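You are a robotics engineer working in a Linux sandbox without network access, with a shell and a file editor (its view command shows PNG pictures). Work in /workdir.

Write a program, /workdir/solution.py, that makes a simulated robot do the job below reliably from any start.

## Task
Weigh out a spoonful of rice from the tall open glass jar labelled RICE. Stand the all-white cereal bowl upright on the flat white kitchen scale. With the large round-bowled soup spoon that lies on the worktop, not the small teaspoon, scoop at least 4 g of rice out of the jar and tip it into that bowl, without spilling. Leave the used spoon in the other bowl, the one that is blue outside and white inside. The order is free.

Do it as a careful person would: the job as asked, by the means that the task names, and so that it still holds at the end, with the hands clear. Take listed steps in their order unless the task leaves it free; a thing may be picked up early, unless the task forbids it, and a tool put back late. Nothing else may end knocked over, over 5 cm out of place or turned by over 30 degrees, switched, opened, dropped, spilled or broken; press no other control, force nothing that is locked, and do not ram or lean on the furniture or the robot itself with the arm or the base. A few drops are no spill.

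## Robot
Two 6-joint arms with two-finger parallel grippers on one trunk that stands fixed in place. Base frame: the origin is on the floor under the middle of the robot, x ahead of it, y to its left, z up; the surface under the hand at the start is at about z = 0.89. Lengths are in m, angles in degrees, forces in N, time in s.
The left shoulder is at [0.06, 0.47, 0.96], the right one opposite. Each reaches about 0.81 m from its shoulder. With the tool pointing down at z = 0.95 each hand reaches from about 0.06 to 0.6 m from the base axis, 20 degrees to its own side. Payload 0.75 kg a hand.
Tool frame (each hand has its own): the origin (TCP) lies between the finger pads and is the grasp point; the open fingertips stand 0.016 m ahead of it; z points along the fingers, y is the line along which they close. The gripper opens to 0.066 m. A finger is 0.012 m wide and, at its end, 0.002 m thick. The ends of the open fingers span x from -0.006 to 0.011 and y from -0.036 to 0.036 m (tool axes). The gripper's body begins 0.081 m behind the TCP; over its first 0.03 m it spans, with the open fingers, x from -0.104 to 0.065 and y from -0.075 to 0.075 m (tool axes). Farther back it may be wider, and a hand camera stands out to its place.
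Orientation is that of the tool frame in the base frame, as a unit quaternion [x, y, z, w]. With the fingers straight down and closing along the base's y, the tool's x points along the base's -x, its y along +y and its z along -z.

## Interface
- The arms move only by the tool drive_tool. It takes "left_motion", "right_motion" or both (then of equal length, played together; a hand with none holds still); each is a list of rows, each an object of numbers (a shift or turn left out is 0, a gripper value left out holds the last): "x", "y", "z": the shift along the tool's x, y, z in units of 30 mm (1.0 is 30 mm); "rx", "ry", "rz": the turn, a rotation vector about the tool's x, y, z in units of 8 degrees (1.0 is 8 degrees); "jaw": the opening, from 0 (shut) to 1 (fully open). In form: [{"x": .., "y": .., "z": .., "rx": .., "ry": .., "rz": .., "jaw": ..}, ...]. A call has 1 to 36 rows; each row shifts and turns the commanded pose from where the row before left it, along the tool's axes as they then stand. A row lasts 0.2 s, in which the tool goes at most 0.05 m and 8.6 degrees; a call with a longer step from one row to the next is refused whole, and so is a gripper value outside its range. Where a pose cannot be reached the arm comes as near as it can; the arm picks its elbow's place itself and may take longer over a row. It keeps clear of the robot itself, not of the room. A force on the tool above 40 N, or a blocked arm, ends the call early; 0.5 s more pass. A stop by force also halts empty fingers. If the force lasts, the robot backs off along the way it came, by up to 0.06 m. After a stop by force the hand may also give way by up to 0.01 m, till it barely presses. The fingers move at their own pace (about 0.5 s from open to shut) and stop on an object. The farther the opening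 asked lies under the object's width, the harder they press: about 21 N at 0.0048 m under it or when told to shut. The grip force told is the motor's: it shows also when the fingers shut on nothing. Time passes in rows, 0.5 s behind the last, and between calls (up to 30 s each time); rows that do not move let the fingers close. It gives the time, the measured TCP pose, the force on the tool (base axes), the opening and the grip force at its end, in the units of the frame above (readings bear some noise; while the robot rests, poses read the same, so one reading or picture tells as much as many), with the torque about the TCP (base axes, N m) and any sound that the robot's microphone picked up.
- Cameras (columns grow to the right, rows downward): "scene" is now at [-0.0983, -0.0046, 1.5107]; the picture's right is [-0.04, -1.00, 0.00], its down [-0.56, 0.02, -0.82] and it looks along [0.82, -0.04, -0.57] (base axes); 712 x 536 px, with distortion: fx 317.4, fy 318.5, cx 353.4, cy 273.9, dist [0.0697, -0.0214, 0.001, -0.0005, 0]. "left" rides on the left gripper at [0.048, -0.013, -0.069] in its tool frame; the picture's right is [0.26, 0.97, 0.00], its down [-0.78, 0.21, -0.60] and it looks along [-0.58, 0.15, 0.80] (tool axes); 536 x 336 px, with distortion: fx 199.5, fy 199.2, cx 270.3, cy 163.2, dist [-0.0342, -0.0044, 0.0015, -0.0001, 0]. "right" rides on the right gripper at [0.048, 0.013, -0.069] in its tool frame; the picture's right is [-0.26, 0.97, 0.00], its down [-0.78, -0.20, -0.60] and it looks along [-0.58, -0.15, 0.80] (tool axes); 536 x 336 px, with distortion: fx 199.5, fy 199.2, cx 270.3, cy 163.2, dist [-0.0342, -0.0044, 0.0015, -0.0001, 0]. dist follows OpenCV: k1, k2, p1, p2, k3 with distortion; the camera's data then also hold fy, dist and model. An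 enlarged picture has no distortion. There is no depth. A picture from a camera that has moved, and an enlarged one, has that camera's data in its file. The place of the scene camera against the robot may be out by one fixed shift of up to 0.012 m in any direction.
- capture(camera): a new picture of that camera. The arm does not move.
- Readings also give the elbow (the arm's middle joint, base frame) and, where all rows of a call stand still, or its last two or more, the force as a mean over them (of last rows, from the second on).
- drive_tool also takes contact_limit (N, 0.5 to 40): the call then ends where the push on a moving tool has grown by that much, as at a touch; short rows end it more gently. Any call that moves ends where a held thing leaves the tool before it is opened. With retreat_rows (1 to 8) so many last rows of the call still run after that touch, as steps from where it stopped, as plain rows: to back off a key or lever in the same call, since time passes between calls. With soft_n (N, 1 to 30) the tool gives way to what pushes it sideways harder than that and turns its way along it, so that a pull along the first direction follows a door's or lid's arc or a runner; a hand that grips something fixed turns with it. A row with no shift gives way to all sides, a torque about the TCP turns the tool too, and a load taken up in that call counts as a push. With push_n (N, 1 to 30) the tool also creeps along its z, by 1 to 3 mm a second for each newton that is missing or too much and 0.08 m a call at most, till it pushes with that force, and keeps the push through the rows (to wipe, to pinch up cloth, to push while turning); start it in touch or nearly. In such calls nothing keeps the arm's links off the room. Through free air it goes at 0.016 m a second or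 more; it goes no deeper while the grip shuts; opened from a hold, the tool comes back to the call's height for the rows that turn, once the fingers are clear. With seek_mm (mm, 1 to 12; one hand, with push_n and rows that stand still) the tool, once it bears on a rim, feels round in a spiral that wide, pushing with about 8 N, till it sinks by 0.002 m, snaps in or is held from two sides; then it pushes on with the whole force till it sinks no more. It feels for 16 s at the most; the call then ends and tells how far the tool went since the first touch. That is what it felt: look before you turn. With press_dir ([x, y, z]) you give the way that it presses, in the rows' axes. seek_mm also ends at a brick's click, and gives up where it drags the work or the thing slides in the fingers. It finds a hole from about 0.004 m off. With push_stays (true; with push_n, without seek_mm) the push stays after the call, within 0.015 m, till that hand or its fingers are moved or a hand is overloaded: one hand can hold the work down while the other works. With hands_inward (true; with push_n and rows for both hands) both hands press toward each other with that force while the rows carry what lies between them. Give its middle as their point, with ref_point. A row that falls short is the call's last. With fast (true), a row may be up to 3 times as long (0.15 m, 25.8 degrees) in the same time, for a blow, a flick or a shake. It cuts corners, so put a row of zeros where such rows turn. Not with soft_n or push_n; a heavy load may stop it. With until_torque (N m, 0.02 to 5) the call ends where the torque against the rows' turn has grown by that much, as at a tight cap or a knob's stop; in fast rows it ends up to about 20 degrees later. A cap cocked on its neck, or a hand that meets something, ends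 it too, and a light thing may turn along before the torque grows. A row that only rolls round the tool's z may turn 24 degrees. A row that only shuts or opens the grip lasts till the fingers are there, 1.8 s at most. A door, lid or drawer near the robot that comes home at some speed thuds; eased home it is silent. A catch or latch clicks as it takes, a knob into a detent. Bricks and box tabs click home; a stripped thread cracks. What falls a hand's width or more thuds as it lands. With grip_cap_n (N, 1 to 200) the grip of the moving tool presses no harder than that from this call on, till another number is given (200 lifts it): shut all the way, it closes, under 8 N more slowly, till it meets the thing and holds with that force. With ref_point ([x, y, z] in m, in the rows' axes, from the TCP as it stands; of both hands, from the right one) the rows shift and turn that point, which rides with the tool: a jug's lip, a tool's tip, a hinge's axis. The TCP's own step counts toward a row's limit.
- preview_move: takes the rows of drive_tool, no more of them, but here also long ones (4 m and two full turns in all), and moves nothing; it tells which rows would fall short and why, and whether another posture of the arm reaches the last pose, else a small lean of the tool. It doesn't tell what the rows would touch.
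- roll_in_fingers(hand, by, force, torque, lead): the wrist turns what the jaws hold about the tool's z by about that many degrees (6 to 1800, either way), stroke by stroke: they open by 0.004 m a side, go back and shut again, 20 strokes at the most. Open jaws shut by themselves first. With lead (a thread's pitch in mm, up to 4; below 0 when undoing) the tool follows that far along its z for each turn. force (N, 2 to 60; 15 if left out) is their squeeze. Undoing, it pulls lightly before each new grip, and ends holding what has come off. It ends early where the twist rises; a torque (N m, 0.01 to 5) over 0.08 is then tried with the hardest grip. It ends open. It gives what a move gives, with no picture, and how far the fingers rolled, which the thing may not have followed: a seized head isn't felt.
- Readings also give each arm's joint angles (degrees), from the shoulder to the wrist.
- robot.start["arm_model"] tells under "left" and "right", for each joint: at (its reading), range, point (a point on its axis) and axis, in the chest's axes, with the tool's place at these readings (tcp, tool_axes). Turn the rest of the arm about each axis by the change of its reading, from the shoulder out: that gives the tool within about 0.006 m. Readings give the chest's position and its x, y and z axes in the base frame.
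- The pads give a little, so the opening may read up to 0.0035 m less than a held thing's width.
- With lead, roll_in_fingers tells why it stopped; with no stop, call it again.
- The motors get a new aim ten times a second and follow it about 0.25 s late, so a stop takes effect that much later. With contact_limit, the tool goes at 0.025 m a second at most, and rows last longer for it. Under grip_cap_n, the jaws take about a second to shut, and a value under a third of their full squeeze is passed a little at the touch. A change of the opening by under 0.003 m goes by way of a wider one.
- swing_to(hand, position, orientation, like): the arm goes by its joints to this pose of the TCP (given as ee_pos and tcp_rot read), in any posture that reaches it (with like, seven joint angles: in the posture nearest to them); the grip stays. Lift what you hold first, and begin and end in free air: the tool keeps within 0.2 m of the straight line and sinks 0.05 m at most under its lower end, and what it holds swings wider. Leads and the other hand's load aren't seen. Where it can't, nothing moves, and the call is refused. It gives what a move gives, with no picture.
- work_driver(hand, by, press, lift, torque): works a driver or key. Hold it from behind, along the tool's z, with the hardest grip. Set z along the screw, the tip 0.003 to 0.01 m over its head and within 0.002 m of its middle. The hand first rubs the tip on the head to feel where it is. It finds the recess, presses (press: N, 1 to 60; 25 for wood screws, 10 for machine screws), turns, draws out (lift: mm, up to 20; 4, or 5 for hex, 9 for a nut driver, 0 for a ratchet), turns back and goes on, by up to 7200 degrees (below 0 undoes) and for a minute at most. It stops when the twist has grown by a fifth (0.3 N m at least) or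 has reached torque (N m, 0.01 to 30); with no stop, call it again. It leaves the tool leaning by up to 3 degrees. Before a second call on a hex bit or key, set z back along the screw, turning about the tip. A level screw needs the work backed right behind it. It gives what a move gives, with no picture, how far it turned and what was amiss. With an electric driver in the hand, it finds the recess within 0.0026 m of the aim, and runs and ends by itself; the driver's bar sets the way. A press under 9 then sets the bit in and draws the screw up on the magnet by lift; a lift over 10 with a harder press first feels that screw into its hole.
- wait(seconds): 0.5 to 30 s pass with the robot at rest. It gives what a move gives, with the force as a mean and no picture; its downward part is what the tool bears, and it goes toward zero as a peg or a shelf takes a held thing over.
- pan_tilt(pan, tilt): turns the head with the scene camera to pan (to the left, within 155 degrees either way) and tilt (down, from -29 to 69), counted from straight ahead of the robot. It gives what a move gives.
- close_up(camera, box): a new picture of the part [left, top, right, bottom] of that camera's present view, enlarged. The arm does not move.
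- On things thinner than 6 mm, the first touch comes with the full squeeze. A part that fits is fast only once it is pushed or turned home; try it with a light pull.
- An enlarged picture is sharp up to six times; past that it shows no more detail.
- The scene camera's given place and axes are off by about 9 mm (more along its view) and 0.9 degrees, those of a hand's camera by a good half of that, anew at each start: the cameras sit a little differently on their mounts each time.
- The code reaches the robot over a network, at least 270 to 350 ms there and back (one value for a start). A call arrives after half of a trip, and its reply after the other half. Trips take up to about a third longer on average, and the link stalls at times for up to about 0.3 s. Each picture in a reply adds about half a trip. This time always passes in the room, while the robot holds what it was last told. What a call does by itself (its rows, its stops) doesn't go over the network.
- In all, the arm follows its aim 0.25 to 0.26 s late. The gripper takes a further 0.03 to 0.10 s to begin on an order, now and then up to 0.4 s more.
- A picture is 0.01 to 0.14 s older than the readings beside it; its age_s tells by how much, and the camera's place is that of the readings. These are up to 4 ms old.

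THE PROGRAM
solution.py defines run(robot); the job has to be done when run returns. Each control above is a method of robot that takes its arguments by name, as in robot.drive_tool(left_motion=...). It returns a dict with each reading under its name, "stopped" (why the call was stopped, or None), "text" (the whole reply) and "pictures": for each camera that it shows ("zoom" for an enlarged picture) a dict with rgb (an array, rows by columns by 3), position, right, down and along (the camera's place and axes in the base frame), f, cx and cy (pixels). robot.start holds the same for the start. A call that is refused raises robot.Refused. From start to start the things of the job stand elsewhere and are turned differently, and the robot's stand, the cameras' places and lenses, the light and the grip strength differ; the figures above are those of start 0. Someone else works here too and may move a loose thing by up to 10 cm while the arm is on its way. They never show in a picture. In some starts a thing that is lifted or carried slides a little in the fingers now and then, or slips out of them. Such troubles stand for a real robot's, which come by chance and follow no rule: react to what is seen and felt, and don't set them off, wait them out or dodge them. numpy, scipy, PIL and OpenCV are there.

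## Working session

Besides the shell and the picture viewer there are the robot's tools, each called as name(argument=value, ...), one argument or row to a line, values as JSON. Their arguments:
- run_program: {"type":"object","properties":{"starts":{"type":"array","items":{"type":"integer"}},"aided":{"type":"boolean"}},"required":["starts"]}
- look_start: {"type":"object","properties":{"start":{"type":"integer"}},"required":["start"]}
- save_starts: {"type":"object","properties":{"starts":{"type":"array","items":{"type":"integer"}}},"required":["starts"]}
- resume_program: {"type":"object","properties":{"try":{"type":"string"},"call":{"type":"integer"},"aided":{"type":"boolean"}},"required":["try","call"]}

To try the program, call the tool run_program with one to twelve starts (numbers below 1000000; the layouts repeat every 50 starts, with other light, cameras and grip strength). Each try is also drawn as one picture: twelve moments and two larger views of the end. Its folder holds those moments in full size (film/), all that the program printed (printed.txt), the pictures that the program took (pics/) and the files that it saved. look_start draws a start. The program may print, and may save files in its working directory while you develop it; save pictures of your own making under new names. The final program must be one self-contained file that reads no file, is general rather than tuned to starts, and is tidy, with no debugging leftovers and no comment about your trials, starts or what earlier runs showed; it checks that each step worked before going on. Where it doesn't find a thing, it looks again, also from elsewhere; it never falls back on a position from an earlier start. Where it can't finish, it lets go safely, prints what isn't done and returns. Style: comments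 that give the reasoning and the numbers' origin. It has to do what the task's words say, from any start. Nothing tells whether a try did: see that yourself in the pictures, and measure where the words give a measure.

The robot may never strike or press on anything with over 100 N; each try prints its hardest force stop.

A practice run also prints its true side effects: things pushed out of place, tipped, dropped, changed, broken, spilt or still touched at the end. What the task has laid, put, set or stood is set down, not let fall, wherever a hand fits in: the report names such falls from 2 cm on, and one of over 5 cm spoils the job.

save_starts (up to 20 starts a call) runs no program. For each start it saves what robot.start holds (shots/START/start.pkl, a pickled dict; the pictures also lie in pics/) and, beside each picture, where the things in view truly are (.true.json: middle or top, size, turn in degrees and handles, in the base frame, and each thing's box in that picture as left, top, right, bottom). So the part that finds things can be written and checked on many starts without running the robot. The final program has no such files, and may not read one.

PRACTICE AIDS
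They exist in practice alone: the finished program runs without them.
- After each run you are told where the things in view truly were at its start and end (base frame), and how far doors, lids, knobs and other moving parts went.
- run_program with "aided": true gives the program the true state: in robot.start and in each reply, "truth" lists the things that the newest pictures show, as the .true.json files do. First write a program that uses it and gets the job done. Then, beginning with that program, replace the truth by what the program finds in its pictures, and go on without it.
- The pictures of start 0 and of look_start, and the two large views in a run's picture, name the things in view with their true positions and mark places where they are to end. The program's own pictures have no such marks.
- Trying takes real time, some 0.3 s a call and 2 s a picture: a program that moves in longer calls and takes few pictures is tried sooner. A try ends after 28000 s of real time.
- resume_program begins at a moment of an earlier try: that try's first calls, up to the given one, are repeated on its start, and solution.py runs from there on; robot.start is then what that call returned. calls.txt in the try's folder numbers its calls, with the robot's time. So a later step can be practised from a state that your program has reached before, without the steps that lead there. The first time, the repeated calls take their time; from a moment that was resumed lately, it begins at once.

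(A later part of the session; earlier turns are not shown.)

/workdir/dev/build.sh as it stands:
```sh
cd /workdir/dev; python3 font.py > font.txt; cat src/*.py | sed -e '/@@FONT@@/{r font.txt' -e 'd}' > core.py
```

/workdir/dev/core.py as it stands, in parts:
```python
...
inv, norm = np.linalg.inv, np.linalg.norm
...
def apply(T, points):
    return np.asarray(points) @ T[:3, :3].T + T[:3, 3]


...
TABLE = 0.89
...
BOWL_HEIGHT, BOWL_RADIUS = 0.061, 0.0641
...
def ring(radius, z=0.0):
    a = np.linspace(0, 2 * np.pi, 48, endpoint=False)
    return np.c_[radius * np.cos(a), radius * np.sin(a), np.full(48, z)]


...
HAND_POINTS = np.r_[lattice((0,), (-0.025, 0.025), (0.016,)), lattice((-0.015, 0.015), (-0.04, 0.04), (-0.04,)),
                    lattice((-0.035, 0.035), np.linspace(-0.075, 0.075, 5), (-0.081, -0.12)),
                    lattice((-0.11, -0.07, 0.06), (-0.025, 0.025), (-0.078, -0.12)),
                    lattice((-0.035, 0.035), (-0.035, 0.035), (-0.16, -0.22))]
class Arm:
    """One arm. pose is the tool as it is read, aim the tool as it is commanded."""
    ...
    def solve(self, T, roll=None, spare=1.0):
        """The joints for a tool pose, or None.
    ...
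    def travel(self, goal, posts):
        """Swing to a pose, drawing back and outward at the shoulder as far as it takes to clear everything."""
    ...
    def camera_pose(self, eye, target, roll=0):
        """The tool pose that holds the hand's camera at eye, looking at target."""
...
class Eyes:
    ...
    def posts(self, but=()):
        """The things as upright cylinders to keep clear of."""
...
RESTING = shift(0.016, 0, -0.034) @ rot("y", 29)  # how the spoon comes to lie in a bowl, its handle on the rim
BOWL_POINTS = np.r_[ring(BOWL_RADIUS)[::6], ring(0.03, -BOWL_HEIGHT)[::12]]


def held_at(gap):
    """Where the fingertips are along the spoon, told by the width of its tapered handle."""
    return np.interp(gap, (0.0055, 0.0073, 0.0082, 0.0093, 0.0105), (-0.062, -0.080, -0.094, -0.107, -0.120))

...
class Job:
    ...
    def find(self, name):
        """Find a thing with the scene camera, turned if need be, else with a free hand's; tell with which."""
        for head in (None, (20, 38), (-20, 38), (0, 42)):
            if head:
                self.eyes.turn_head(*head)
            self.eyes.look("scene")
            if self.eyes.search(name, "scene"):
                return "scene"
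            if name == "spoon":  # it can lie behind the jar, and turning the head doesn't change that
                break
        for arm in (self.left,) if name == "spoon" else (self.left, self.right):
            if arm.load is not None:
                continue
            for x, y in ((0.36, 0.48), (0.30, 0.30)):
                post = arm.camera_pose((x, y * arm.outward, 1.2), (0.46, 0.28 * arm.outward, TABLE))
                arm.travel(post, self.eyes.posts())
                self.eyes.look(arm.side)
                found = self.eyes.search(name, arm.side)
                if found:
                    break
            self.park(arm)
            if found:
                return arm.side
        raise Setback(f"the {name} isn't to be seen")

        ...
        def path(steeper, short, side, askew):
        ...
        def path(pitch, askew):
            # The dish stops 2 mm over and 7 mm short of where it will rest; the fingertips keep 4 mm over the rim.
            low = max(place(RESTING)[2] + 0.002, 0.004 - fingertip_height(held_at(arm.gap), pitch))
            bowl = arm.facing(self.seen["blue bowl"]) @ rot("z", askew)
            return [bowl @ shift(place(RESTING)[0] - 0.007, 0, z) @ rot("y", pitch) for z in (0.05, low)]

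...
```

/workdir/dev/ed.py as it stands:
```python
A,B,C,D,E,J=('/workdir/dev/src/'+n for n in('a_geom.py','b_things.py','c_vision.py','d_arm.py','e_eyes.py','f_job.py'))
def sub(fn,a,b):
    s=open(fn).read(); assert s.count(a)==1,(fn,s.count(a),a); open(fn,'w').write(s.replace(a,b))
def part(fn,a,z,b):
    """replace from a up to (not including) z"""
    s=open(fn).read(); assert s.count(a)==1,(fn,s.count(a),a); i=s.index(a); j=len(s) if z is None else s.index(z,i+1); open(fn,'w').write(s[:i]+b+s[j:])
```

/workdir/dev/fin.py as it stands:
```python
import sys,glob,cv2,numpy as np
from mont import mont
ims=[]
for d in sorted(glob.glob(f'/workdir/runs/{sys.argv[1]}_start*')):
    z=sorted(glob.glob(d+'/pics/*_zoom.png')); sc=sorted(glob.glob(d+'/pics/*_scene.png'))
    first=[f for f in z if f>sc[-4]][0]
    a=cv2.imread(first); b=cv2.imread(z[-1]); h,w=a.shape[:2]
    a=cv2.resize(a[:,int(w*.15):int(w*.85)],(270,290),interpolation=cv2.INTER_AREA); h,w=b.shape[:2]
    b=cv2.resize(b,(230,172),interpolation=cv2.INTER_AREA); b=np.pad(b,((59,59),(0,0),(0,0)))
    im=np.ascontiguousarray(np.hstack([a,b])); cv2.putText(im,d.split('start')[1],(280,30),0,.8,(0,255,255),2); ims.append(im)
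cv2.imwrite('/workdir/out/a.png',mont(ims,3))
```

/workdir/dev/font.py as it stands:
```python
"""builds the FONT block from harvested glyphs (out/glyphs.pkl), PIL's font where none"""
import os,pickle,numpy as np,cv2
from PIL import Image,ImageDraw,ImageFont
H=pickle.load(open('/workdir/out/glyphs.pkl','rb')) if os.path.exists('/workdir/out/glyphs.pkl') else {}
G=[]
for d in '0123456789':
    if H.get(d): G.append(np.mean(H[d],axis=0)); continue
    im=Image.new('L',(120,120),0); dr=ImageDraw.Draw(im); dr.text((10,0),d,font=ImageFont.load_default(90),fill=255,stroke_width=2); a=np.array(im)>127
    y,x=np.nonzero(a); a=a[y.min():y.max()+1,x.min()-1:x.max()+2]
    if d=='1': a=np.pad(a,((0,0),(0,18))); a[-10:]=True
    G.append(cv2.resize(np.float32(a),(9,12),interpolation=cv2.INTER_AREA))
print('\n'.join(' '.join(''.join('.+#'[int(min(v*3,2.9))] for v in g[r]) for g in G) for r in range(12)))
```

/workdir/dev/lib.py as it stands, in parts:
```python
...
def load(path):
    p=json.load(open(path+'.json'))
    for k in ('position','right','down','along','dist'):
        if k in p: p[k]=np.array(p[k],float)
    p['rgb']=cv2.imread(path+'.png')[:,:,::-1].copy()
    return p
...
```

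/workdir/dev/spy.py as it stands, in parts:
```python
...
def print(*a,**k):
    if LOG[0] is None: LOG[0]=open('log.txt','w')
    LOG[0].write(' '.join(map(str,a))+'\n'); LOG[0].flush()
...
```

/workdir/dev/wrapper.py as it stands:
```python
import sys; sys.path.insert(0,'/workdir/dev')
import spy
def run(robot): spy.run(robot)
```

run_program(
  starts=[3202,3205,3207,3210,3213,3218,3226,3241,3243,3244,3245,3246],
)

```text
start 3202: the program ran to its end; ended at 185 s after 114 calls; force stops 0; side effects: none; picture: runs/054_start3202/film.png
truly, at the start (base frame, m): cereal bowl middle [0.418, -0.259, 0.921], turned -76.0 degrees; kitchen scale pan top [0.378, -0.02, 0.908], turned -90.0 degrees; soup spoon middle [0.381, 0.382, 0.899], turned -114.0 degrees; rice jar middle [0.29, 0.188, 0.969], turned 70.0 degrees; cereal bowl middle [0.536, 0.251, 0.921], turned -3.0 degrees; kitchen scale tare button middle [0.274, -0.075, 0.909], slid to -0.0 (shut 0.0, open 0.002); kitchen scale middle [0.36, -0.02, 0.899], turned -90.0 degrees
truly, at the end (base frame, m): cereal bowl middle [0.376, -0.021, 0.939], turned -54.0 degrees; kitchen scale pan top [0.378, -0.02, 0.908], turned -90.0 degrees; soup spoon middle [0.491, 0.273, 0.945], turned -28.0 degrees; rice jar middle [0.29, 0.188, 0.969], turned 70.0 degrees; cereal bowl middle [0.536, 0.251, 0.921], turned -3.0 degrees; over-door hook middle [0.277, -0.778, 0.826], turned -90.0 degrees; mug middle [0.61, 0.602, 0.937], turned -90.0 degrees; tea towel loop middle [0.272, -0.778, 0.797], turned -90.0 degrees; teaspoon middle [0.52, 0.85, 0.897], turned -90.0 degrees
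truly, parts that move: kitchen scale tare button slides from 0 (shut) to 2 (open) mm: -0 at the start, -0 to -0 on the way, -0 at the end; cutlery drawer slides from 0 (shut) to 420 (open) mm: 0 at the start, 0 to 0 on the way, 0 at the end; cloth drawer slides from 0 (shut) to 420 (open) mm: 0 at the start, 0 to 0 on the way, 0 at the end

start 3205: the program ran to its end; ended at 593 s after 493 calls; force stops 0; side effects: none; picture: runs/054_start3205/film.png
truly, at the start (base frame, m): cereal bowl middle [0.533, -0.367, 0.921], turned -118.0 degrees; kitchen scale pan top [0.428, -0.07, 0.908], turned -90.0 degrees; soup spoon middle [0.493, 0.301, 0.899], turned -22.0 degrees; rice jar middle [0.352, 0.153, 0.969], turned -107.0 degrees; cereal bowl middle [0.56, 0.17, 0.921], turned -90.0 degrees; kitchen scale tare button middle [0.324, -0.125, 0.909], slid to -0.0 (shut 0.0, open 0.002); kitchen scale middle [0.41, -0.07, 0.899], turned -90.0 degrees
truly, at the end (base frame, m): cereal bowl middle [0.429, -0.062, 0.939], turned -83.0 degrees; kitchen scale pan top [0.428, -0.07, 0.908], turned -90.0 degrees; soup spoon middle [0.549, 0.257, 0.899], turned -25.0 degrees; rice jar middle [0.352, 0.153, 0.969], turned -107.0 degrees; cereal bowl middle [0.56, 0.17, 0.921], turned -90.0 degrees; over-door hook middle [0.327, -0.828, 0.826], turned -90.0 degrees
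truly, parts that move: kitchen scale tare button slides from 0 (shut) to 2 (open) mm: -0 at the start, -0 to -0 on the way, -0 at the end; cutlery drawer slides from 0 (shut) to 420 (open) mm: 0 at the start, 0 to 0 on the way, 0 at the end
Looking again: the spoon is no longer where it was.
Looking again: the spoon isn't to be seen.
Looking again: the spoon isn't to be seen.
Looking again: the spoon isn't to be seen.
Looking again: the spoon isn't to be seen.
Looking again: the spoon isn't to be seen.
Looking again: the spoon isn't to be seen.
Looking again: the spoon isn't to be seen.
Looking again: the spoon isn't to be seen.
Looking again: the spoon isn't to be seen.
Looking again: the spoon isn't to be seen.
Looking again: the spoon isn't to be seen.
Looking again: the spoon isn't to be seen.
Looking again: the spoon isn't to be seen.
Not done: only 0 g of rice are in the white bowl.
Not done: the spoon doesn't lie in the blue bowl.

start 3207: the program ran to its end; ended at 245 s after 161 calls; force stops 0; side effects: none; picture: runs/054_start3207/film.png
truly, at the start (base frame, m): cereal bowl middle [0.535, -0.266, 0.921], turned 17.0 degrees; kitchen scale pan top [0.378, 0.03, 0.908], turned -90.0 degrees; soup spoon middle [0.475, 0.386, 0.899], turned -96.0 degrees; rice jar middle [0.348, 0.26, 0.969], turned 122.0 degrees; cereal bowl middle [0.606, 0.282, 0.921], turned 4.0 degrees; kitchen scale middle [0.36, 0.03, 0.899], turned -90.0 degrees; kitchen scale tare button middle [0.274, -0.025, 0.909], slid to -0.0 (shut 0.0, open 0.002)
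truly, at the end (base frame, m): cereal bowl middle [0.375, 0.029, 0.939], turned 46.0 degrees; kitchen scale pan top [0.378, 0.03, 0.908], turned -90.0 degrees; soup spoon middle [0.559, 0.299, 0.945], turned -22.0 degrees; rice jar middle [0.348, 0.26, 0.969], turned 122.0 degrees; cereal bowl middle [0.606, 0.282, 0.921], turned 4.0 degrees; over-door hook middle [0.277, -0.728, 0.826], turned -90.0 degrees; tea towel loop middle [0.272, -0.728, 0.797], turned -90.0 degrees; mug middle [0.61, 0.652, 0.937], turned -90.0 degrees
truly, parts that move: kitchen scale tare button slides from 0 (shut) to 2 (open) mm: -0 at the start, -0 to -0 on the way, -0 at the end; cutlery drawer slides from 0 (shut) to 420 (open) mm: 0 at the start, 0 to 0 on the way, 0 at the end; cloth drawer slides from 0 (shut) to 420 (open) mm: 0 at the start, 0 to 0 on the way, 0 at the end
Looking again: the white bowl isn't where it was seen.
Looking again: the spoon isn't where it was seen.

start 3210: the program ran to its end; ended at 269 s after 156 calls; force stops 0; side effects: none; picture: runs/054_start3210/film.png
truly, at the start (base frame, m): cereal bowl middle [0.517, -0.272, 0.921], turned 78.0 degrees; kitchen scale pan top [0.428, 0.03, 0.908], turned -90.0 degrees; soup spoon middle [0.515, 0.401, 0.899], turned 176.0 degrees; rice jar middle [0.394, 0.181, 0.969], turned -85.0 degrees; cereal bowl middle [0.612, 0.24, 0.921], turned -87.0 degrees; kitchen scale tare button middle [0.324, -0.025, 0.909], slid to -0.0 (shut 0.0, open 0.002); kitchen scale middle [0.41, 0.03, 0.899], turned -90.0 degrees
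truly, at the end (base frame, m): cereal bowl middle [0.429, 0.032, 0.939], turned 102.0 degrees; kitchen scale pan top [0.428, 0.03, 0.908], turned -90.0 degrees; soup spoon middle [0.558, 0.245, 0.946], turned -9.0 degrees; rice jar middle [0.394, 0.181, 0.969], turned -85.0 degrees; cereal bowl middle [0.612, 0.24, 0.921], turned -87.0 degrees; over-door hook middle [0.327, -0.728, 0.826], turned -90.0 degrees; tea towel loop middle [0.322, -0.728, 0.797], turned -90.0 degrees
truly, parts that move: kitchen scale tare button slides from 0 (shut) to 2 (open) mm: -0 at the start, -0 to -0 on the way, -0 at the end; sesame mill head turns from 0 (shut) to 360 (open) degrees: -0 at the start, -0 to -0 on the way, -0 at the end; cutlery drawer slides from 0 (shut) to 420 (open) mm: 0 at the start, 0 to 0 on the way, 0 at the end; cloth drawer slides from 0 (shut) to 420 (open) mm: 0 at the start, 0 to 0 on the way, 0 at the end
Looking again: the white bowl is no longer where it was.

start 3213: the program ran to its end; ended at 254 s after 159 calls; force stops 0; side effects: none; picture: runs/054_start3213/film.png
truly, at the start (base frame, m): cereal bowl middle [0.481, -0.244, 0.921], turned -122.0 degrees; kitchen scale pan top [0.378, 0.03, 0.908], turned -90.0 degrees; soup spoon middle [0.391, 0.374, 0.899], turned 2.0 degrees; rice jar middle [0.396, 0.229, 0.969], turned 125.0 degrees; cereal bowl middle [0.588, 0.313, 0.921], turned -161.0 degrees; kitchen scale middle [0.36, 0.03, 0.899], turned -90.0 degrees; kitchen scale tare button middle [0.274, -0.025, 0.909], slid to -0.0 (shut 0.0, open 0.002); over-door hook middle [0.277, -0.728, 0.826], turned -90.0 degrees; tea towel loop middle [0.272, -0.728, 0.797], turned -90.0 degrees
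truly, at the end (base frame, m): cereal bowl middle [0.385, 0.034, 0.939], turned -90.0 degrees; kitchen scale pan top [0.378, 0.03, 0.908], turned -90.0 degrees; soup spoon middle [0.541, 0.331, 0.945], turned -16.0 degrees; rice jar middle [0.396, 0.229, 0.969], turned 125.0 degrees; cereal bowl middle [0.588, 0.313, 0.921], turned -161.0 degrees; over-door hook middle [0.277, -0.728, 0.826], turned -90.0 degrees; tea towel loop middle [0.272, -0.728, 0.797], turned -90.0 degrees; mug middle [0.61, 0.652, 0.937], turned -90.0 degrees
truly, parts that move: kitchen scale tare button slides from 0 (shut) to 2 (open) mm: -0 at the start, -0 to -0 on the way, -0 at the end; cutlery drawer slides from 0 (shut) to 420 (open) mm: 0 at the start, 0 to 0 on the way, 0 at the end; cloth drawer slides from 0 (shut) to 420 (open) mm: 0 at the start, 0 to 0 on the way, 0 at the end
Looking again: the left hand lost its hold.

start 3218: the program ran to its end; ended at 189 s after 111 calls; force stops 0; side effects: none; picture: runs/054_start3218/film.png
truly, at the start (base frame, m): cereal bowl middle [0.572, -0.332, 0.921], turned 146.0 degrees; kitchen scale pan top [0.428, 0.03, 0.908], turned -90.0 degrees; soup spoon middle [0.421, 0.388, 0.899], turned -63.0 degrees; rice jar middle [0.42, 0.23, 0.969], turned -90.0 degrees; cereal bowl middle [0.659, 0.304, 0.921], turned -32.0 degrees; kitchen scale tare button middle [0.324, -0.025, 0.909], slid to -0.0 (shut 0.0, open 0.002); kitchen scale middle [0.41, 0.03, 0.899], turned -90.0 degrees; over-door hook middle [0.327, -0.728, 0.826], turned -90.0 degrees; tea towel loop middle [0.322, -0.728, 0.797], turned -90.0 degrees
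truly, at the end (base frame, m): cereal bowl middle [0.424, 0.033, 0.939], turned -178.0 degrees; kitchen scale pan top [0.428, 0.03, 0.908], turned -90.0 degrees; soup spoon middle [0.605, 0.312, 0.946], turned -8.0 degrees; rice jar middle [0.42, 0.23, 0.969], turned -90.0 degrees; cereal bowl middle [0.659, 0.304, 0.921], turned -32.0 degrees; over-door hook middle [0.327, -0.728, 0.826], turned -90.0 degrees; tea towel loop middle [0.322, -0.728, 0.797], turned -90.0 degrees
truly, parts that move: kitchen scale tare button slides from 0 (shut) to 2 (open) mm: -0 at the start, -0 to -0 on the way, -0 at the end; small tongs arm turns from 0 (shut) to 3 (open) degrees: -0 at the start, -0 to -0 on the way, -0 at the end; cutlery drawer slides from 0 (shut) to 420 (open) mm: 0 at the start, 0 to 0 on the way, 0 at the end; cloth drawer slides from 0 (shut) to 420 (open) mm: 0 at the start, 0 to 0 on the way, 0 at the end

start 3226: the program ran to its end; ended at 218 s after 124 calls; force stops 0; side effects: none; picture: runs/054_start3226/film.png
truly, at the start (base frame, m): cereal bowl middle [0.472, -0.184, 0.921], turned -12.0 degrees; kitchen scale pan top [0.378, 0.03, 0.908], turned -90.0 degrees; soup spoon middle [0.391, 0.345, 0.899], turned -60.0 degrees; rice jar middle [0.365, 0.197, 0.969], turned -176.0 degrees; cereal bowl middle [0.579, 0.249, 0.921], turned 61.0 degrees; kitchen scale tare button middle [0.274, -0.025, 0.909], slid to -0.0 (shut 0.0, open 0.002); kitchen scale middle [0.36, 0.03, 0.899], turned -90.0 degrees
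truly, at the end (base frame, m): cereal bowl middle [0.379, 0.031, 0.939], turned 6.0 degrees; kitchen scale pan top [0.378, 0.03, 0.908], turned -90.0 degrees; soup spoon middle [0.531, 0.266, 0.945], turned -22.0 degrees; rice jar middle [0.365, 0.197, 0.969], turned -176.0 degrees; cereal bowl middle [0.579, 0.249, 0.921], turned 61.0 degrees; over-door hook middle [0.277, -0.728, 0.826], turned -90.0 degrees; tea towel loop middle [0.272, -0.728, 0.797], turned -90.0 degrees; mug middle [0.61, 0.652, 0.937], turned -90.0 degrees
truly, parts that move: kitchen scale tare button slides from 0 (shut) to 2 (open) mm: -0 at the start, -0 to -0 on the way, -0 at the end; cutlery drawer slides from 0 (shut) to 420 (open) mm: 0 at the start, 0 to 0 on the way, 0 at the end; cloth drawer slides from 0 (shut) to 420 (open) mm: 0 at the start, 0 to 0 on the way, 0 at the end

start 3241: the program ran to its end; ended at 268 s after 157 calls; force stops 0; side effects: none; picture: runs/054_start3241/film.png
truly, at the start (base frame, m): cereal bowl middle [0.554, -0.326, 0.921], turned -133.0 degrees; kitchen scale pan top [0.428, -0.02, 0.908], turned -90.0 degrees; soup spoon middle [0.458, 0.327, 0.899], turned 148.0 degrees; rice jar middle [0.413, 0.171, 0.969], turned -59.0 degrees; cereal bowl middle [0.642, 0.248, 0.921], turned -7.0 degrees; kitchen scale tare button middle [0.324, -0.075, 0.909], slid to -0.0 (shut 0.0, open 0.002); kitchen scale middle [0.41, -0.02, 0.899], turned -90.0 degrees; over-door hook middle [0.327, -0.778, 0.826], turned -90.0 degrees; tea towel loop middle [0.322, -0.778, 0.797], turned -90.0 degrees
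truly, at the end (base frame, m): cereal bowl middle [0.428, -0.014, 0.939], turned -106.0 degrees; kitchen scale pan top [0.428, -0.02, 0.908], turned -90.0 degrees; soup spoon middle [0.596, 0.267, 0.945], turned -20.0 degrees; rice jar middle [0.413, 0.171, 0.969], turned -59.0 degrees; cereal bowl middle [0.642, 0.248, 0.921], turned -7.0 degrees; over-door hook middle [0.327, -0.778, 0.826], turned -90.0 degrees; tea towel loop middle [0.322, -0.778, 0.797], turned -90.0 degrees
truly, parts that move: kitchen scale tare button slides from 0 (shut) to 2 (open) mm: -0 at the start, -0 to -0 on the way, -0 at the end; cutlery drawer slides from 0 (shut) to 420 (open) mm: 0 at the start, 0 to 0 on the way, 0 at the end; cloth drawer slides from 0 (shut) to 420 (open) mm: 0 at the start, 0 to 0 on the way, 0 at the end

start 3243: the program ran to its end; ended at 346 s after 206 calls; force stops 0; side effects: none; picture: runs/054_start3243/film.png
truly, at the start (base frame, m): cereal bowl middle [0.492, -0.298, 0.921], turned -92.0 degrees; kitchen scale pan top [0.428, -0.07, 0.908], turned -90.0 degrees; soup spoon middle [0.417, 0.293, 0.899], turned -111.0 degrees; rice jar middle [0.371, 0.116, 0.969], turned 64.0 degrees; cereal bowl middle [0.579, 0.203, 0.921], turned 23.0 degrees; kitchen scale tare button middle [0.324, -0.125, 0.909], slid to -0.0 (shut 0.0, open 0.002); kitchen scale middle [0.41, -0.07, 0.899], turned -90.0 degrees
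truly, at the end (base frame, m): cereal bowl middle [0.427, -0.069, 0.939], turned -66.0 degrees; kitchen scale pan top [0.428, -0.07, 0.908], turned -90.0 degrees; soup spoon middle [0.524, 0.218, 0.947], turned -12.0 degrees; rice jar middle [0.371, 0.116, 0.969], turned 64.0 degrees; cereal bowl middle [0.579, 0.203, 0.921], turned 23.0 degrees; over-door hook middle [0.327, -0.828, 0.826], turned -90.0 degrees
truly, parts that move: kitchen scale tare button slides from 0 (shut) to 2 (open) mm: -0 at the start, -0 to -0 on the way, -0 at the end; cutlery drawer slides from 0 (shut) to 420 (open) mm: 0 at the start, 0 to 0 on the way, 0 at the end; cloth drawer slides from 0 (shut) to 420 (open) mm: 0 at the start, 0 to 0 on the way, 0 at the end
Looking again: the white bowl isn't where it was seen.
Looking again: the spoon lies askew in the fingers.

start 3244: the program ran to its end; ended at 375 s after 253 calls; force stops 0; side effects: none; picture: runs/054_start3244/film.png
truly, at the start (base frame, m): cereal bowl middle [0.525, -0.255, 0.921], turned 116.0 degrees; kitchen scale pan top [0.478, -0.02, 0.908], turned -90.0 degrees; soup spoon middle [0.487, 0.326, 0.899], turned -95.0 degrees; rice jar middle [0.387, 0.193, 0.969], turned 102.0 degrees; cereal bowl middle [0.61, 0.22, 0.921], turned -90.0 degrees; kitchen scale tare button middle [0.374, -0.075, 0.909], slid to -0.0 (shut 0.0, open 0.002); kitchen scale middle [0.46, -0.02, 0.899], turned -90.0 degrees
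truly, at the end (base frame, m): cereal bowl middle [0.48, -0.017, 0.939], turned 137.0 degrees; kitchen scale pan top [0.478, -0.02, 0.908], turned -90.0 degrees; soup spoon middle [0.564, 0.241, 0.945], turned -19.0 degrees; rice jar middle [0.387, 0.193, 0.969], turned 102.0 degrees; cereal bowl middle [0.61, 0.22, 0.921], turned -90.0 degrees; over-door hook middle [0.377, -0.778, 0.826], turned -90.0 degrees; tea towel loop middle [0.372, -0.778, 0.797], turned -90.0 degrees
truly, parts that move: kitchen scale tare button slides from 0 (shut) to 2 (open) mm: -0 at the start, -0 to -0 on the way, -0 at the end; cutlery drawer slides from 0 (shut) to 420 (open) mm: 0 at the start, 0 to 0 on the way, 0 at the end; cloth drawer slides from 0 (shut) to 420 (open) mm: 0 at the start, 0 to 0 on the way, 0 at the end
Looking again: the left hand lost its hold.
Looking again: the spoon is no longer where it was.
Looking again: the spoon is no longer where it was.

start 3245: the program ran to its end; ended at 250 s after 140 calls; force stops 0; side effects: none; picture: runs/054_start3245/film.png
truly, at the start (base frame, m): cereal bowl middle [0.475, -0.39, 0.921], turned -149.0 degrees; kitchen scale pan top [0.378, -0.07, 0.908], turned -90.0 degrees; soup spoon middle [0.401, 0.294, 0.899], turned -179.0 degrees; rice jar middle [0.284, 0.084, 0.969], turned -93.0 degrees; cereal bowl middle [0.494, 0.161, 0.921], turned 117.0 degrees; kitchen scale tare button middle [0.274, -0.125, 0.909], slid to -0.0 (shut 0.0, open 0.002); kitchen scale middle [0.36, -0.07, 0.899], turned -90.0 degrees; wooden spatula middle [0.745, -0.195, 1.285], turned -38.0 degrees
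truly, at the end (base frame, m): cereal bowl middle [0.393, -0.07, 0.939], turned -109.0 degrees; kitchen scale pan top [0.378, -0.07, 0.908], turned -90.0 degrees; soup spoon middle [0.449, 0.187, 0.946], turned -30.0 degrees; rice jar middle [0.284, 0.084, 0.969], turned -93.0 degrees; cereal bowl middle [0.494, 0.161, 0.921], turned 117.0 degrees; teaspoon middle [0.52, 0.8, 0.897], turned -90.0 degrees; over-door hook middle [0.277, -0.828, 0.826], turned -90.0 degrees; mug middle [0.61, 0.552, 0.937], turned -90.0 degrees
truly, parts that move: kitchen scale tare button slides from 0 (shut) to 2 (open) mm: -0 at the start, -0 to -0 on the way, -0 at the end; cutlery drawer slides from 0 (shut) to 420 (open) mm: 0 at the start, 0 to 0 on the way, 0 at the end; cloth drawer slides from 0 (shut) to 420 (open) mm: 0 at the start, 0 to 0 on the way, 0 at the end

start 3246: the program ran to its end; ended at 211 s after 120 calls; force stops 0; side effects: none; picture: runs/054_start3246/film.png
truly, at the start (base frame, m): cereal bowl middle [0.47, -0.279, 0.921], turned -166.0 degrees; kitchen scale pan top [0.378, -0.02, 0.908], turned -90.0 degrees; soup spoon middle [0.38, 0.334, 0.899], turned 25.0 degrees; rice jar middle [0.365, 0.137, 0.969], turned 71.0 degrees; cereal bowl middle [0.603, 0.245, 0.921], turned -114.0 degrees; kitchen scale tare button middle [0.274, -0.075, 0.909], slid to -0.0 (shut 0.0, open 0.002); kitchen scale middle [0.36, -0.02, 0.899], turned -90.0 degrees
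truly, at the end (base frame, m): cereal bowl middle [0.372, -0.016, 0.939], turned -136.0 degrees; kitchen scale pan top [0.378, -0.02, 0.908], turned -90.0 degrees; soup spoon middle [0.556, 0.264, 0.945], turned -18.0 degrees; rice jar middle [0.365, 0.137, 0.969], turned 71.0 degrees; cereal bowl middle [0.603, 0.245, 0.921], turned -114.0 degrees; over-door hook middle [0.277, -0.778, 0.826], turned -90.0 degrees; mug middle [0.61, 0.602, 0.937], turned -90.0 degrees; tea towel loop middle [0.272, -0.778, 0.797], turned -90.0 degrees; teaspoon middle [0.52, 0.85, 0.897], turned -90.0 degrees
truly, parts that move: kitchen scale tare button slides from 0 (shut) to 2 (open) mm: -0 at the start, -0 to -0 on the way, -0 at the end; cutlery drawer slides from 0 (shut) to 420 (open) mm: 0 at the start, 0 to 0 on the way, 0 at the end; cloth drawer slides from 0 (shut) to 420 (open) mm: 0 at the start, 0 to 0 on the way, 0 at the end
```

```bash
cd /workdir/dev; python3 fin.py 054; ls ../runs/054_start3205/pics | grep png | sed -n 20,75p | tr '\n' ' '; cat src/c_vision.py | sed -n 1,175p
```

```text
047_scene.png 048_zoom.png 049_zoom.png 050_zoom.png 051_right.png 052_zoom.png 053_zoom.png 054_zoom.png 056_scene.png 057_zoom.png 058_zoom.png 062_left.png 070_scene.png 071_zoom.png 072_scene.png 073_zoom.png 074_scene.png 075_zoom.png 076_scene.png 077_zoom.png 078_scene.png 079_zoom.png 083_scene.png 084_zoom.png 085_zoom.png 086_zoom.png 087_right.png 088_zoom.png 089_zoom.png 090_zoom.png 091_scene.png 092_zoom.png 093_zoom.png 094_zoom.png 096_left.png 099_left.png 100_zoom.png 101_zoom.png 107_scene.png 108_zoom.png 109_scene.png 110_zoom.png 111_scene.png 112_zoom.png 113_scene.png 114_zoom.png 115_scene.png 116_zoom.png 119_scene.png 120_zoom.png 121_zoom.png 122_zoom.png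 123_right.png 124_zoom.png 125_zoom.png 126_zoom.png # ------------------------------------------------------------------ seeing

def slopes_of(rgb):
    """A picture's squared slope, over all colours, times the cosine and sine of twice its direction."""
    cos, sin = np.zeros((2, *rgb.shape[:2]), np.float32)
    for colour in cv2.split(rgb):
        colour = cv2.GaussianBlur(np.float32(colour), (0, 0), 1.2)
        gx, gy = (cv2.Sobel(colour, -1, *order, scale=1 / 8) for order in ((1, 0), (0, 1)))
        cos += (gx * gx - gy * gy) / 3
        sin += 2 * gx * gy / 3
    return cos, sin


def crests(power, angle):
    """Where the slope is steeper than one pixel uphill and downhill."""
    v, u = np.indices(power.shape, np.float32, sparse=True)
    return np.all([power >= cv2.remap(power, u + side * np.cos(angle), v + side * np.sin(angle), cv2.INTER_LINEAR)
                   for side in (1, -1)], axis=0)


def edges_of(rgb):
    """Thin edges, each as the cosine and sine of twice its direction.

    Faint and strong edges count alike once they stand out of the grain, so
    the light doesn't matter. When they are blurred, edges that run all ways,
    as in the rice, cancel out.
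    """
    cos, sin = slopes_of(rgb)
    power = np.hypot(cos, sin)
    crest = crests(power, np.arctan2(sin, cos) / 2)
    grain = 4 * np.sqrt(np.percentile(power, 30)) + 0.004 * cv2.GaussianBlur(rgb.mean(2, np.float32), (0, 0), 1.2) + 0.01
    weight = np.float32(crest / (power + grain ** 2))
    return cv2.merge([-cos * weight, -sin * weight])


class View:
    """One picture, free of distortion, with the camera's pose."""

    def __init__(self, picture, fix):
        self.picture = picture
        self.pose = shift(picture["position"])
        axes = np.c_[picture["right"], picture["down"], picture["along"]]
        self.pose[:3, :3] = Rotation.from_matrix(axes).as_matrix()
        self.pose = fix @ self.pose
        self.eye = place(self.pose)
        self.rgb = np.ascontiguousarray(picture["rgb"], np.uint8)
        self.f, self.centre = picture["f"], np.array([picture["cx"], picture["cy"]])
        self.lens = np.array([[self.f, 0, self.centre[0]], [0, picture.get("fy", self.f), self.centre[1]], [0, 0, 1]])
        self.dist = np.array(picture.get("dist", np.zeros(5)), float)
        if self.dist.any():
            # Doubled in size too, so that both edges of a thin handle show.
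            self.f, self.centre = 2 * self.f, 2 * self.centre
            plain = np.array([[self.f, 0, self.centre[0]], [0, self.f, self.centre[1]], [0, 0, 1]])
            size = (2 * self.rgb.shape[1], 2 * self.rgb.shape[0])
            maps = cv2.initUndistortRectifyMap(self.lens, self.dist, None, plain, size, cv2.CV_32FC1)
            self.rgb = cv2.remap(self.rgb, *maps, cv2.INTER_CUBIC, borderMode=cv2.BORDER_REPLICATE)
        self.edges = edges_of(self.rgb)

    def pixels(self, points):
        p = apply(inv(self.pose), points)
        return self.centre + self.f * p[..., :2] / np.maximum(p[..., 2:], 1e-3)

    def sample(self, image, points):
        return cv2.remap(image, np.float32(self.pixels(points)[None]), None, cv2.INTER_LINEAR)[0].astype(float)

    def box_round(self, points):
        """The part of the camera's own picture that holds these points."""
        uv = cv2.projectPoints(apply(inv(self.pose), points), np.zeros(3), np.zeros(3), self.lens, self.dist)[0][:, 0]
        size = np.array(np.shape(self.picture["rgb"])[1::-1])
        half = size / 2 * np.clip((np.ptp(uv, axis=0) / size).max(), 1 / 6, 1)  # sharp up to six times
        middle = np.clip((uv.min(0) + uv.max(0)) / 2, half, size - half)
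        return [int(v) for v in np.r_[middle - half, middle + half]]

    def trace(self, poses, edges):
        """Where a shape's edges lie at each pose, which way they run, and how far off they are."""
        local, edges = np.float32(inv(self.pose) @ poses), np.float32(edges)
        p = local[:, :3, :3] @ edges[:, :3].T + local[:, :3, 3:]
        d = local[:, :3, :3] @ edges[:, 3:].T
        depth = np.maximum(p[:, 2], 1e-3)
        x, y = p[:, 0] / depth, p[:, 1] / depth
        dx, dy = d[:, 0] - x * d[:, 2], d[:, 1] - y * d[:, 2]
        length = np.sqrt(dx * dx + dy * dy + 1e-12)
        return x, y, dx / length, dy / length, depth

    def support(self, poses, edges, blur):
        """For each pose, the share of the shape's edges that the picture shows within blur (m)."""
        x, y, dx, dy, depth = self.trace(poses, edges)
        pixels = blur * self.f / max(np.median(depth[:, 0]), 0.1)
        field = blurred_edges(self, 1.2 * 2 ** (max(0, round(2 * np.log2(pixels / 1.2))) / 2))  # in half octaves
        e = cv2.remap(field, np.float32(self.f * x + self.centre[0]), np.float32(self.f * y + self.centre[1]),
                      cv2.INTER_LINEAR)
        return np.minimum((dx * dx - dy * dy) * e[..., 0] + 2 * dx * dy * e[..., 1], 1).mean(1)

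    def shows(self, shape, T):
        return self.support(T[None], shape(apply(inv(T), self.eye)), 0.001)[0]


@lru_cache(maxsize=4)  # they are large, and a fit goes back only to the last few
def blurred_edges(view, sigma):
    """A view's edges blurred by so many pixels; a clean edge keeps the height 1."""
    return cv2.GaussianBlur(view.edges, (0, 0), sigma) * np.float32(np.sqrt(2 * np.pi) * sigma)


def fit(views, shape, guess, spread, coarse=0.004, fine=0.001, tries=15000, pivot=(0, 0, 0)):
    """The poses at which a shape fits the views, as (support, pose), the best first.

    spread bounds the search round the guess: three shifts and three turns about the
    pivot, in the guess's axes. Random poses are tried on blurred edges; the best of
    them then climb, each by itself, while the blur shrinks from coarse to fine.
    """
    spread = np.array(spread, float)

    def poses_of(steps):
        poses, turns = np.tile(guess, (len(steps), 1, 1)), Rotation.from_rotvec(steps[:, 3:], degrees=True).as_matrix()
        poses[:, :3, 3] += (steps[:, :3] + pivot - turns @ pivot) @ guess[:3, :3].T
        poses[:, :3, :3] = guess[:3, :3] @ turns
        return poses

    def edges_at(step):
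        return [shape(apply(inv(poses_of(step[None])[0]), view.eye)) for view in views]

    def rate(steps, edges, blur):
        parts = map(poses_of, np.array_split(steps, 1 + len(steps) // 4000))
        support = np.hstack([np.mean([v.support(p, e, blur) for v, e in zip(views, edges)], axis=0) for p in parts])
        return support - (np.abs(steps) > spread).any(1)

    def climb(steps, edges, blurs, brood):
        # Moves are drawn so that each of them shifts the outline by about the blur.
        tiny = np.repeat([1e-4, 0.05], 3)
        nudged, slopes = poses_of(steps[0] + np.r_[np.zeros((1, 6)), np.diag(tiny)]), []
        for view, e in zip(views, edges):
            x, y, dx, dy, depth = view.trace(nudged, e)
            slopes.append(((x[1:] - x[0]) * dy[0] - (y[1:] - y[0]) * dx[0]) * depth[0] * (spread / tiny)[:, None])
        slopes = np.hstack(slopes)
        for blur in blurs:
            root = np.linalg.cholesky(inv(slopes @ slopes.T / slopes.shape[1] / blur ** 2 + 9 * np.eye(6)))
            size = RNG.choice([0.15, 0.3, 0.6], (len(steps), brood, 1))
            size[:, 0] = 0
            tried = steps[:, None] + size * (RNG.standard_normal((len(steps), brood, 6)) @ root.T) * spread
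            support = rate(tried.reshape(-1, 6), edges, blur).reshape(len(steps), brood)
            steps = tried[np.arange(len(steps)), support.argmax(1)]
        return steps, support.max(1)

    def best_distinct(steps, support, count):
        steps = steps[np.argsort(-support)[:40 * count]]
        marks = np.c_[steps[:, :3], 0.05 * np.radians(steps[:, 3:])]
        chosen, left = [], np.arange(len(steps))
        while len(left) and len(chosen) < count:
            chosen.append(left[0])
            left = left[norm(marks[left] - marks[left[0]], axis=1) > 2 * coarse]
        return steps[chosen]

    edges = edges_at(np.zeros(6))
    steps = RNG.uniform(-1, 1, (tries, 6)) * spread
    steps = best_distinct(steps, rate(steps, edges, coarse), 80)
    middle = max(fine, coarse / 2.5)
    found = []
    for step in best_distinct(*climb(steps, edges, np.geomspace(coarse, middle, 10), 24), 8):
        for blurs in (np.geomspace(middle, fine, 6), [fine] * 4):
            (step,), (support,) = climb(step[None], edges_at(step), blurs, 100)
        found.append((float(support), poses_of(step[None])[0]))
    return sorted(found, key=lambda f: -f[0])


def blueness(view, bowl):
    """How much bluer a bowl's near outer wall is than its far inner wall (log of a ratio).

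    The bluest part of the wall counts, as the jar may hide the rest. The blue bowl
    gives 0.25 to 0.65, the white one 0.05 at most.
    """
    facing = bowl @ rot("z", bearing(apply(inv(bowl), view.eye)))
    near = np.roll(ring(0.0625, -0.012), 8, axis=0)[:17]
    outside, inside = (view.sample(view.rgb, apply(facing, near * side)) + 3 for side in ((1, 1, 1), (-0.95, 0.95, 1)))
    return np.percentile(np.log(outside[:, 2] / outside[:, 0]), 85) - np.median(np.log(inside[:, 2] / inside[:, 0]))
```

View /workdir/out/a.png

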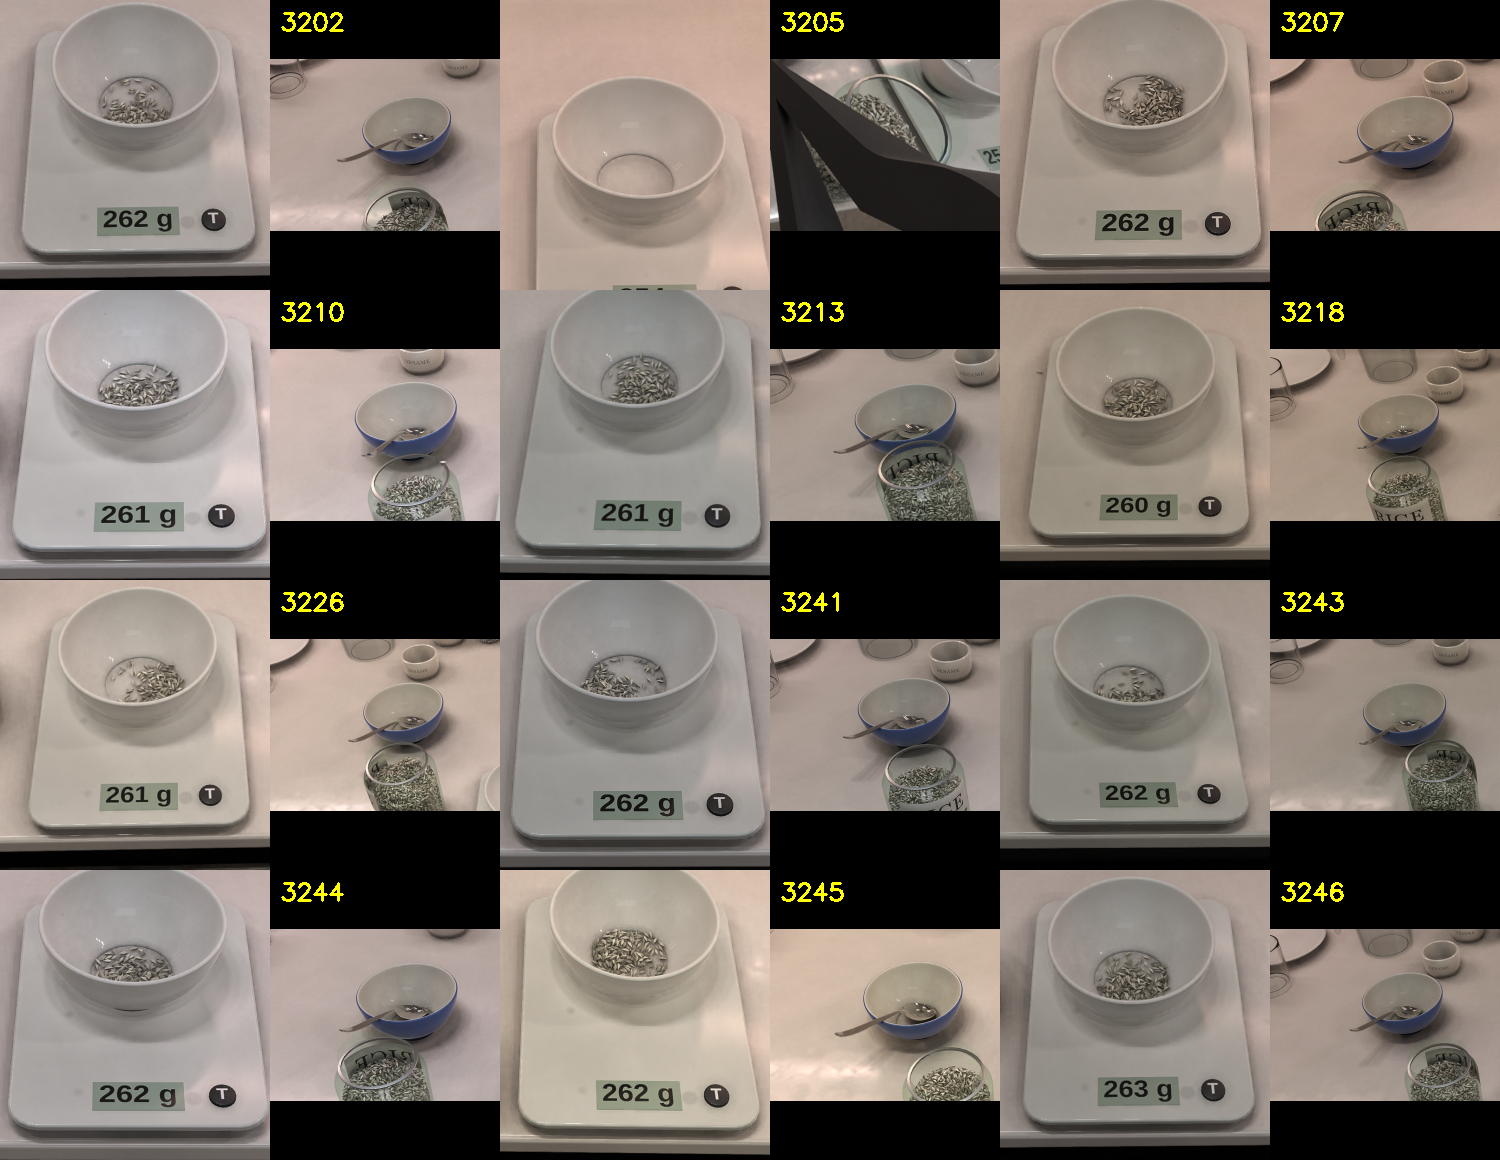

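```bash
cd /workdir/runs/054_start3205/pics; python3 -c "
import cv2,numpy as np
ims=[cv2.resize(cv2.imread(f),(640,430)) for f in ('094_zoom.png','096_left.png','099_left.png','087_right.png')]
cv2.imwrite('/workdir/out/a.png',np.vstack([np.hstack(ims[:2]),np.hstack(ims[2:])]))
a=cv2.imread('092_zoom.png');print(a.shape)
cv2.imwrite('/workdir/out/a.png',np.vstack([np.hstack([cv2.resize(a,(640,430)),ims[1]]),np.hstack(ims[2:])]))
"
```

```text
(539, 712, 3)
```

View /workdir/out/a.png

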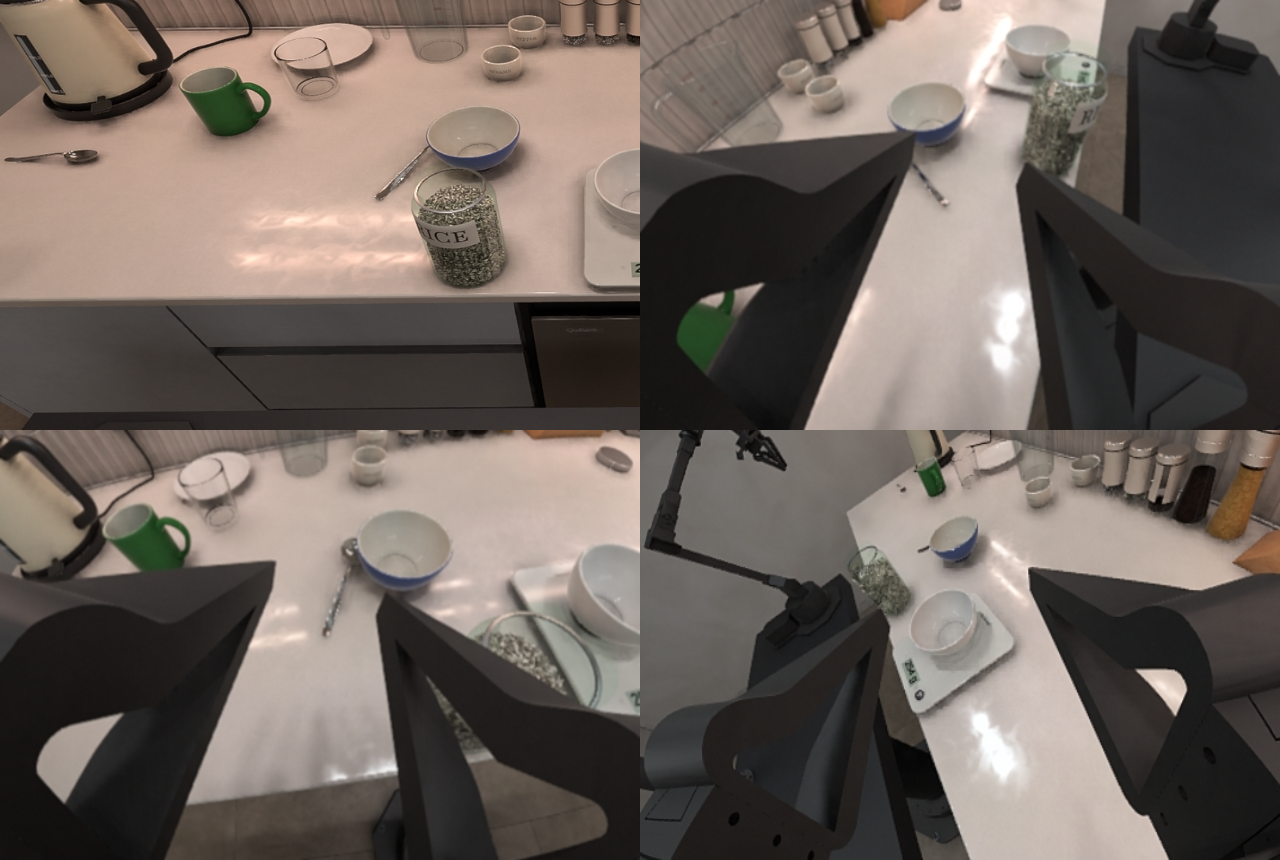

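```bash
cd /workdir/dev; cat > /tmp/e5.py <<'EOF'
import sys; sys.path.insert(0,'/workdir/dev')
from ed import *
sub(J,'''            for x, y in ((0.36, 0.48), (0.30, 0.30)):
                post = arm.camera_pose((x, y * arm.outward, 1.2), (0.46, 0.28 * arm.outward, TABLE))
                arm.travel(post, self.eyes.posts())
''','''            for eye, target in VIEWPOINTS * (1, arm.outward):
                arm.travel(arm.camera_pose((*eye, 1.2), (*target, TABLE)), self.eyes.posts())
''')
sub(J,'''BOWL_POINTS = np.r_[ring(BOWL_RADIUS)[::6], ring(0.03, -BOWL_HEIGHT)[::12]]
''','''BOWL_POINTS = np.r_[ring(BOWL_RADIUS)[::6], ring(0.03, -BOWL_HEIGHT)[::12]]
# From where and to where a hand's camera searches, on the left side. The last two aim short, so
# that what lies behind the jar and the bowls shows above the fingers.
VIEWPOINTS = np.array([((0.36, 0.48), (0.46, 0.28)), ((0.30, 0.30), (0.46, 0.28)),
                       ((0.49, 0.56), (0.52, 0.48)), ((0.53, 0.42), (0.55, 0.37))])
''')
EOF
python3 /tmp/e5.py && sh build.sh; python3 - <<'EOF'
import pickle
from core import *
np.set_printoptions(precision=3,suppress=True)
class R: start=pickle.load(open('/workdir/shots/0/start.pkl','rb'))
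for s in('left','right'):
    a=Arm(R,s)
    for e,t in VIEWPOINTS*(1,a.outward):
        T=a.camera_pose((*e,1.2),(*t,TABLE)); P=apply(T,HAND_POINTS); print(s,a.solve(T,spare=0),norm(apply(T,(0,0,-.2))-a.shoulder).round(3),P.min(0),P.max(0))
EOF
cp wrapper.py ../solution.py; sed -n 60,70p ../runs/054_start3205/calls.txt
```

```text
left [ 29.641 -14.598 118.776 -72.276  88.76  -60.629] 0.358 [0.254 0.412 1.048] [0.419 0.648 1.239]
left [-56.363 -33.418 129.379  61.35   50.829 119.059] 0.312 [0.122 0.222 1.058] [0.36  0.39  1.259]
left [ 29.354  15.853  72.425 -51.963  98.133 -71.001] 0.522 [0.392 0.521 1.077] [0.549 0.729 1.287]
left [  9.432  13.49   73.404 -45.616  83.352 -85.881] 0.519 [0.431 0.389 1.088] [0.586 0.585 1.299]
right [-29.641 -14.598 118.776  72.276  88.76   60.629] 0.358 [ 0.254 -0.648  1.048] [ 0.419 -0.412  1.239]
right [  56.363  -33.418  129.379  -61.35    50.829 -119.059] 0.312 [ 0.122 -0.39   1.058] [ 0.36  -0.222  1.259]
right [-29.354  15.853  72.425  51.963  98.133  71.001] 0.522 [ 0.392 -0.729  1.077] [ 0.549 -0.521  1.287]
right [-9.432 13.49  73.404 45.616 83.352 85.881] 0.519 [ 0.431 -0.585  1.088] [ 0.586 -0.389  1.299]
60 90.5 s capture
61 91.7 s close_up
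62 92.4 s capture
63 93.3 s close_up
64 94.0 s capture
65 94.9 s close_up
66 95.6 s capture
67 96.3 s close_up
68 98.3 s drive_tool
69 101.0 s swing_to
70 101.4 s capture
```

```bash
cd /workdir; python3 - <<'EOF'
import json,glob,collections,numpy as np
D=collections.defaultdict(list)
for f in glob.glob('shots/*/pics/000_*.true.json'):
    for t in json.load(open(f))['things']:
        D[t['name']].append(list(t.get('centre',t.get('top')))+list(t.get('size',[0,0,0]))[:3])
for n,v in D.items():
    v=np.array([r+[0]*(6-len(r)) for r in v])
    if (v[:,2]+v[:,3:].max(1)/2).max()>1.02: print(n,len(v),v[:,:3].min(0),v[:,:3].max(0),v[0,3:])
EOF
python3 -c "
import cv2; a=cv2.imread('/workdir/runs/054_start3213/film/00_0s.png'); b=cv2.imread(sorted(__import__('glob').glob('/workdir/runs/054_start3213/film/*.png'))[-1]); import numpy as np; cv2.imwrite('/workdir/out/a.png',np.hstack([a,b]))"
```

```text
rice jar 150 [0.284 0.014 0.969] [0.484 0.264 0.969] [0.09  0.09  0.158]
```

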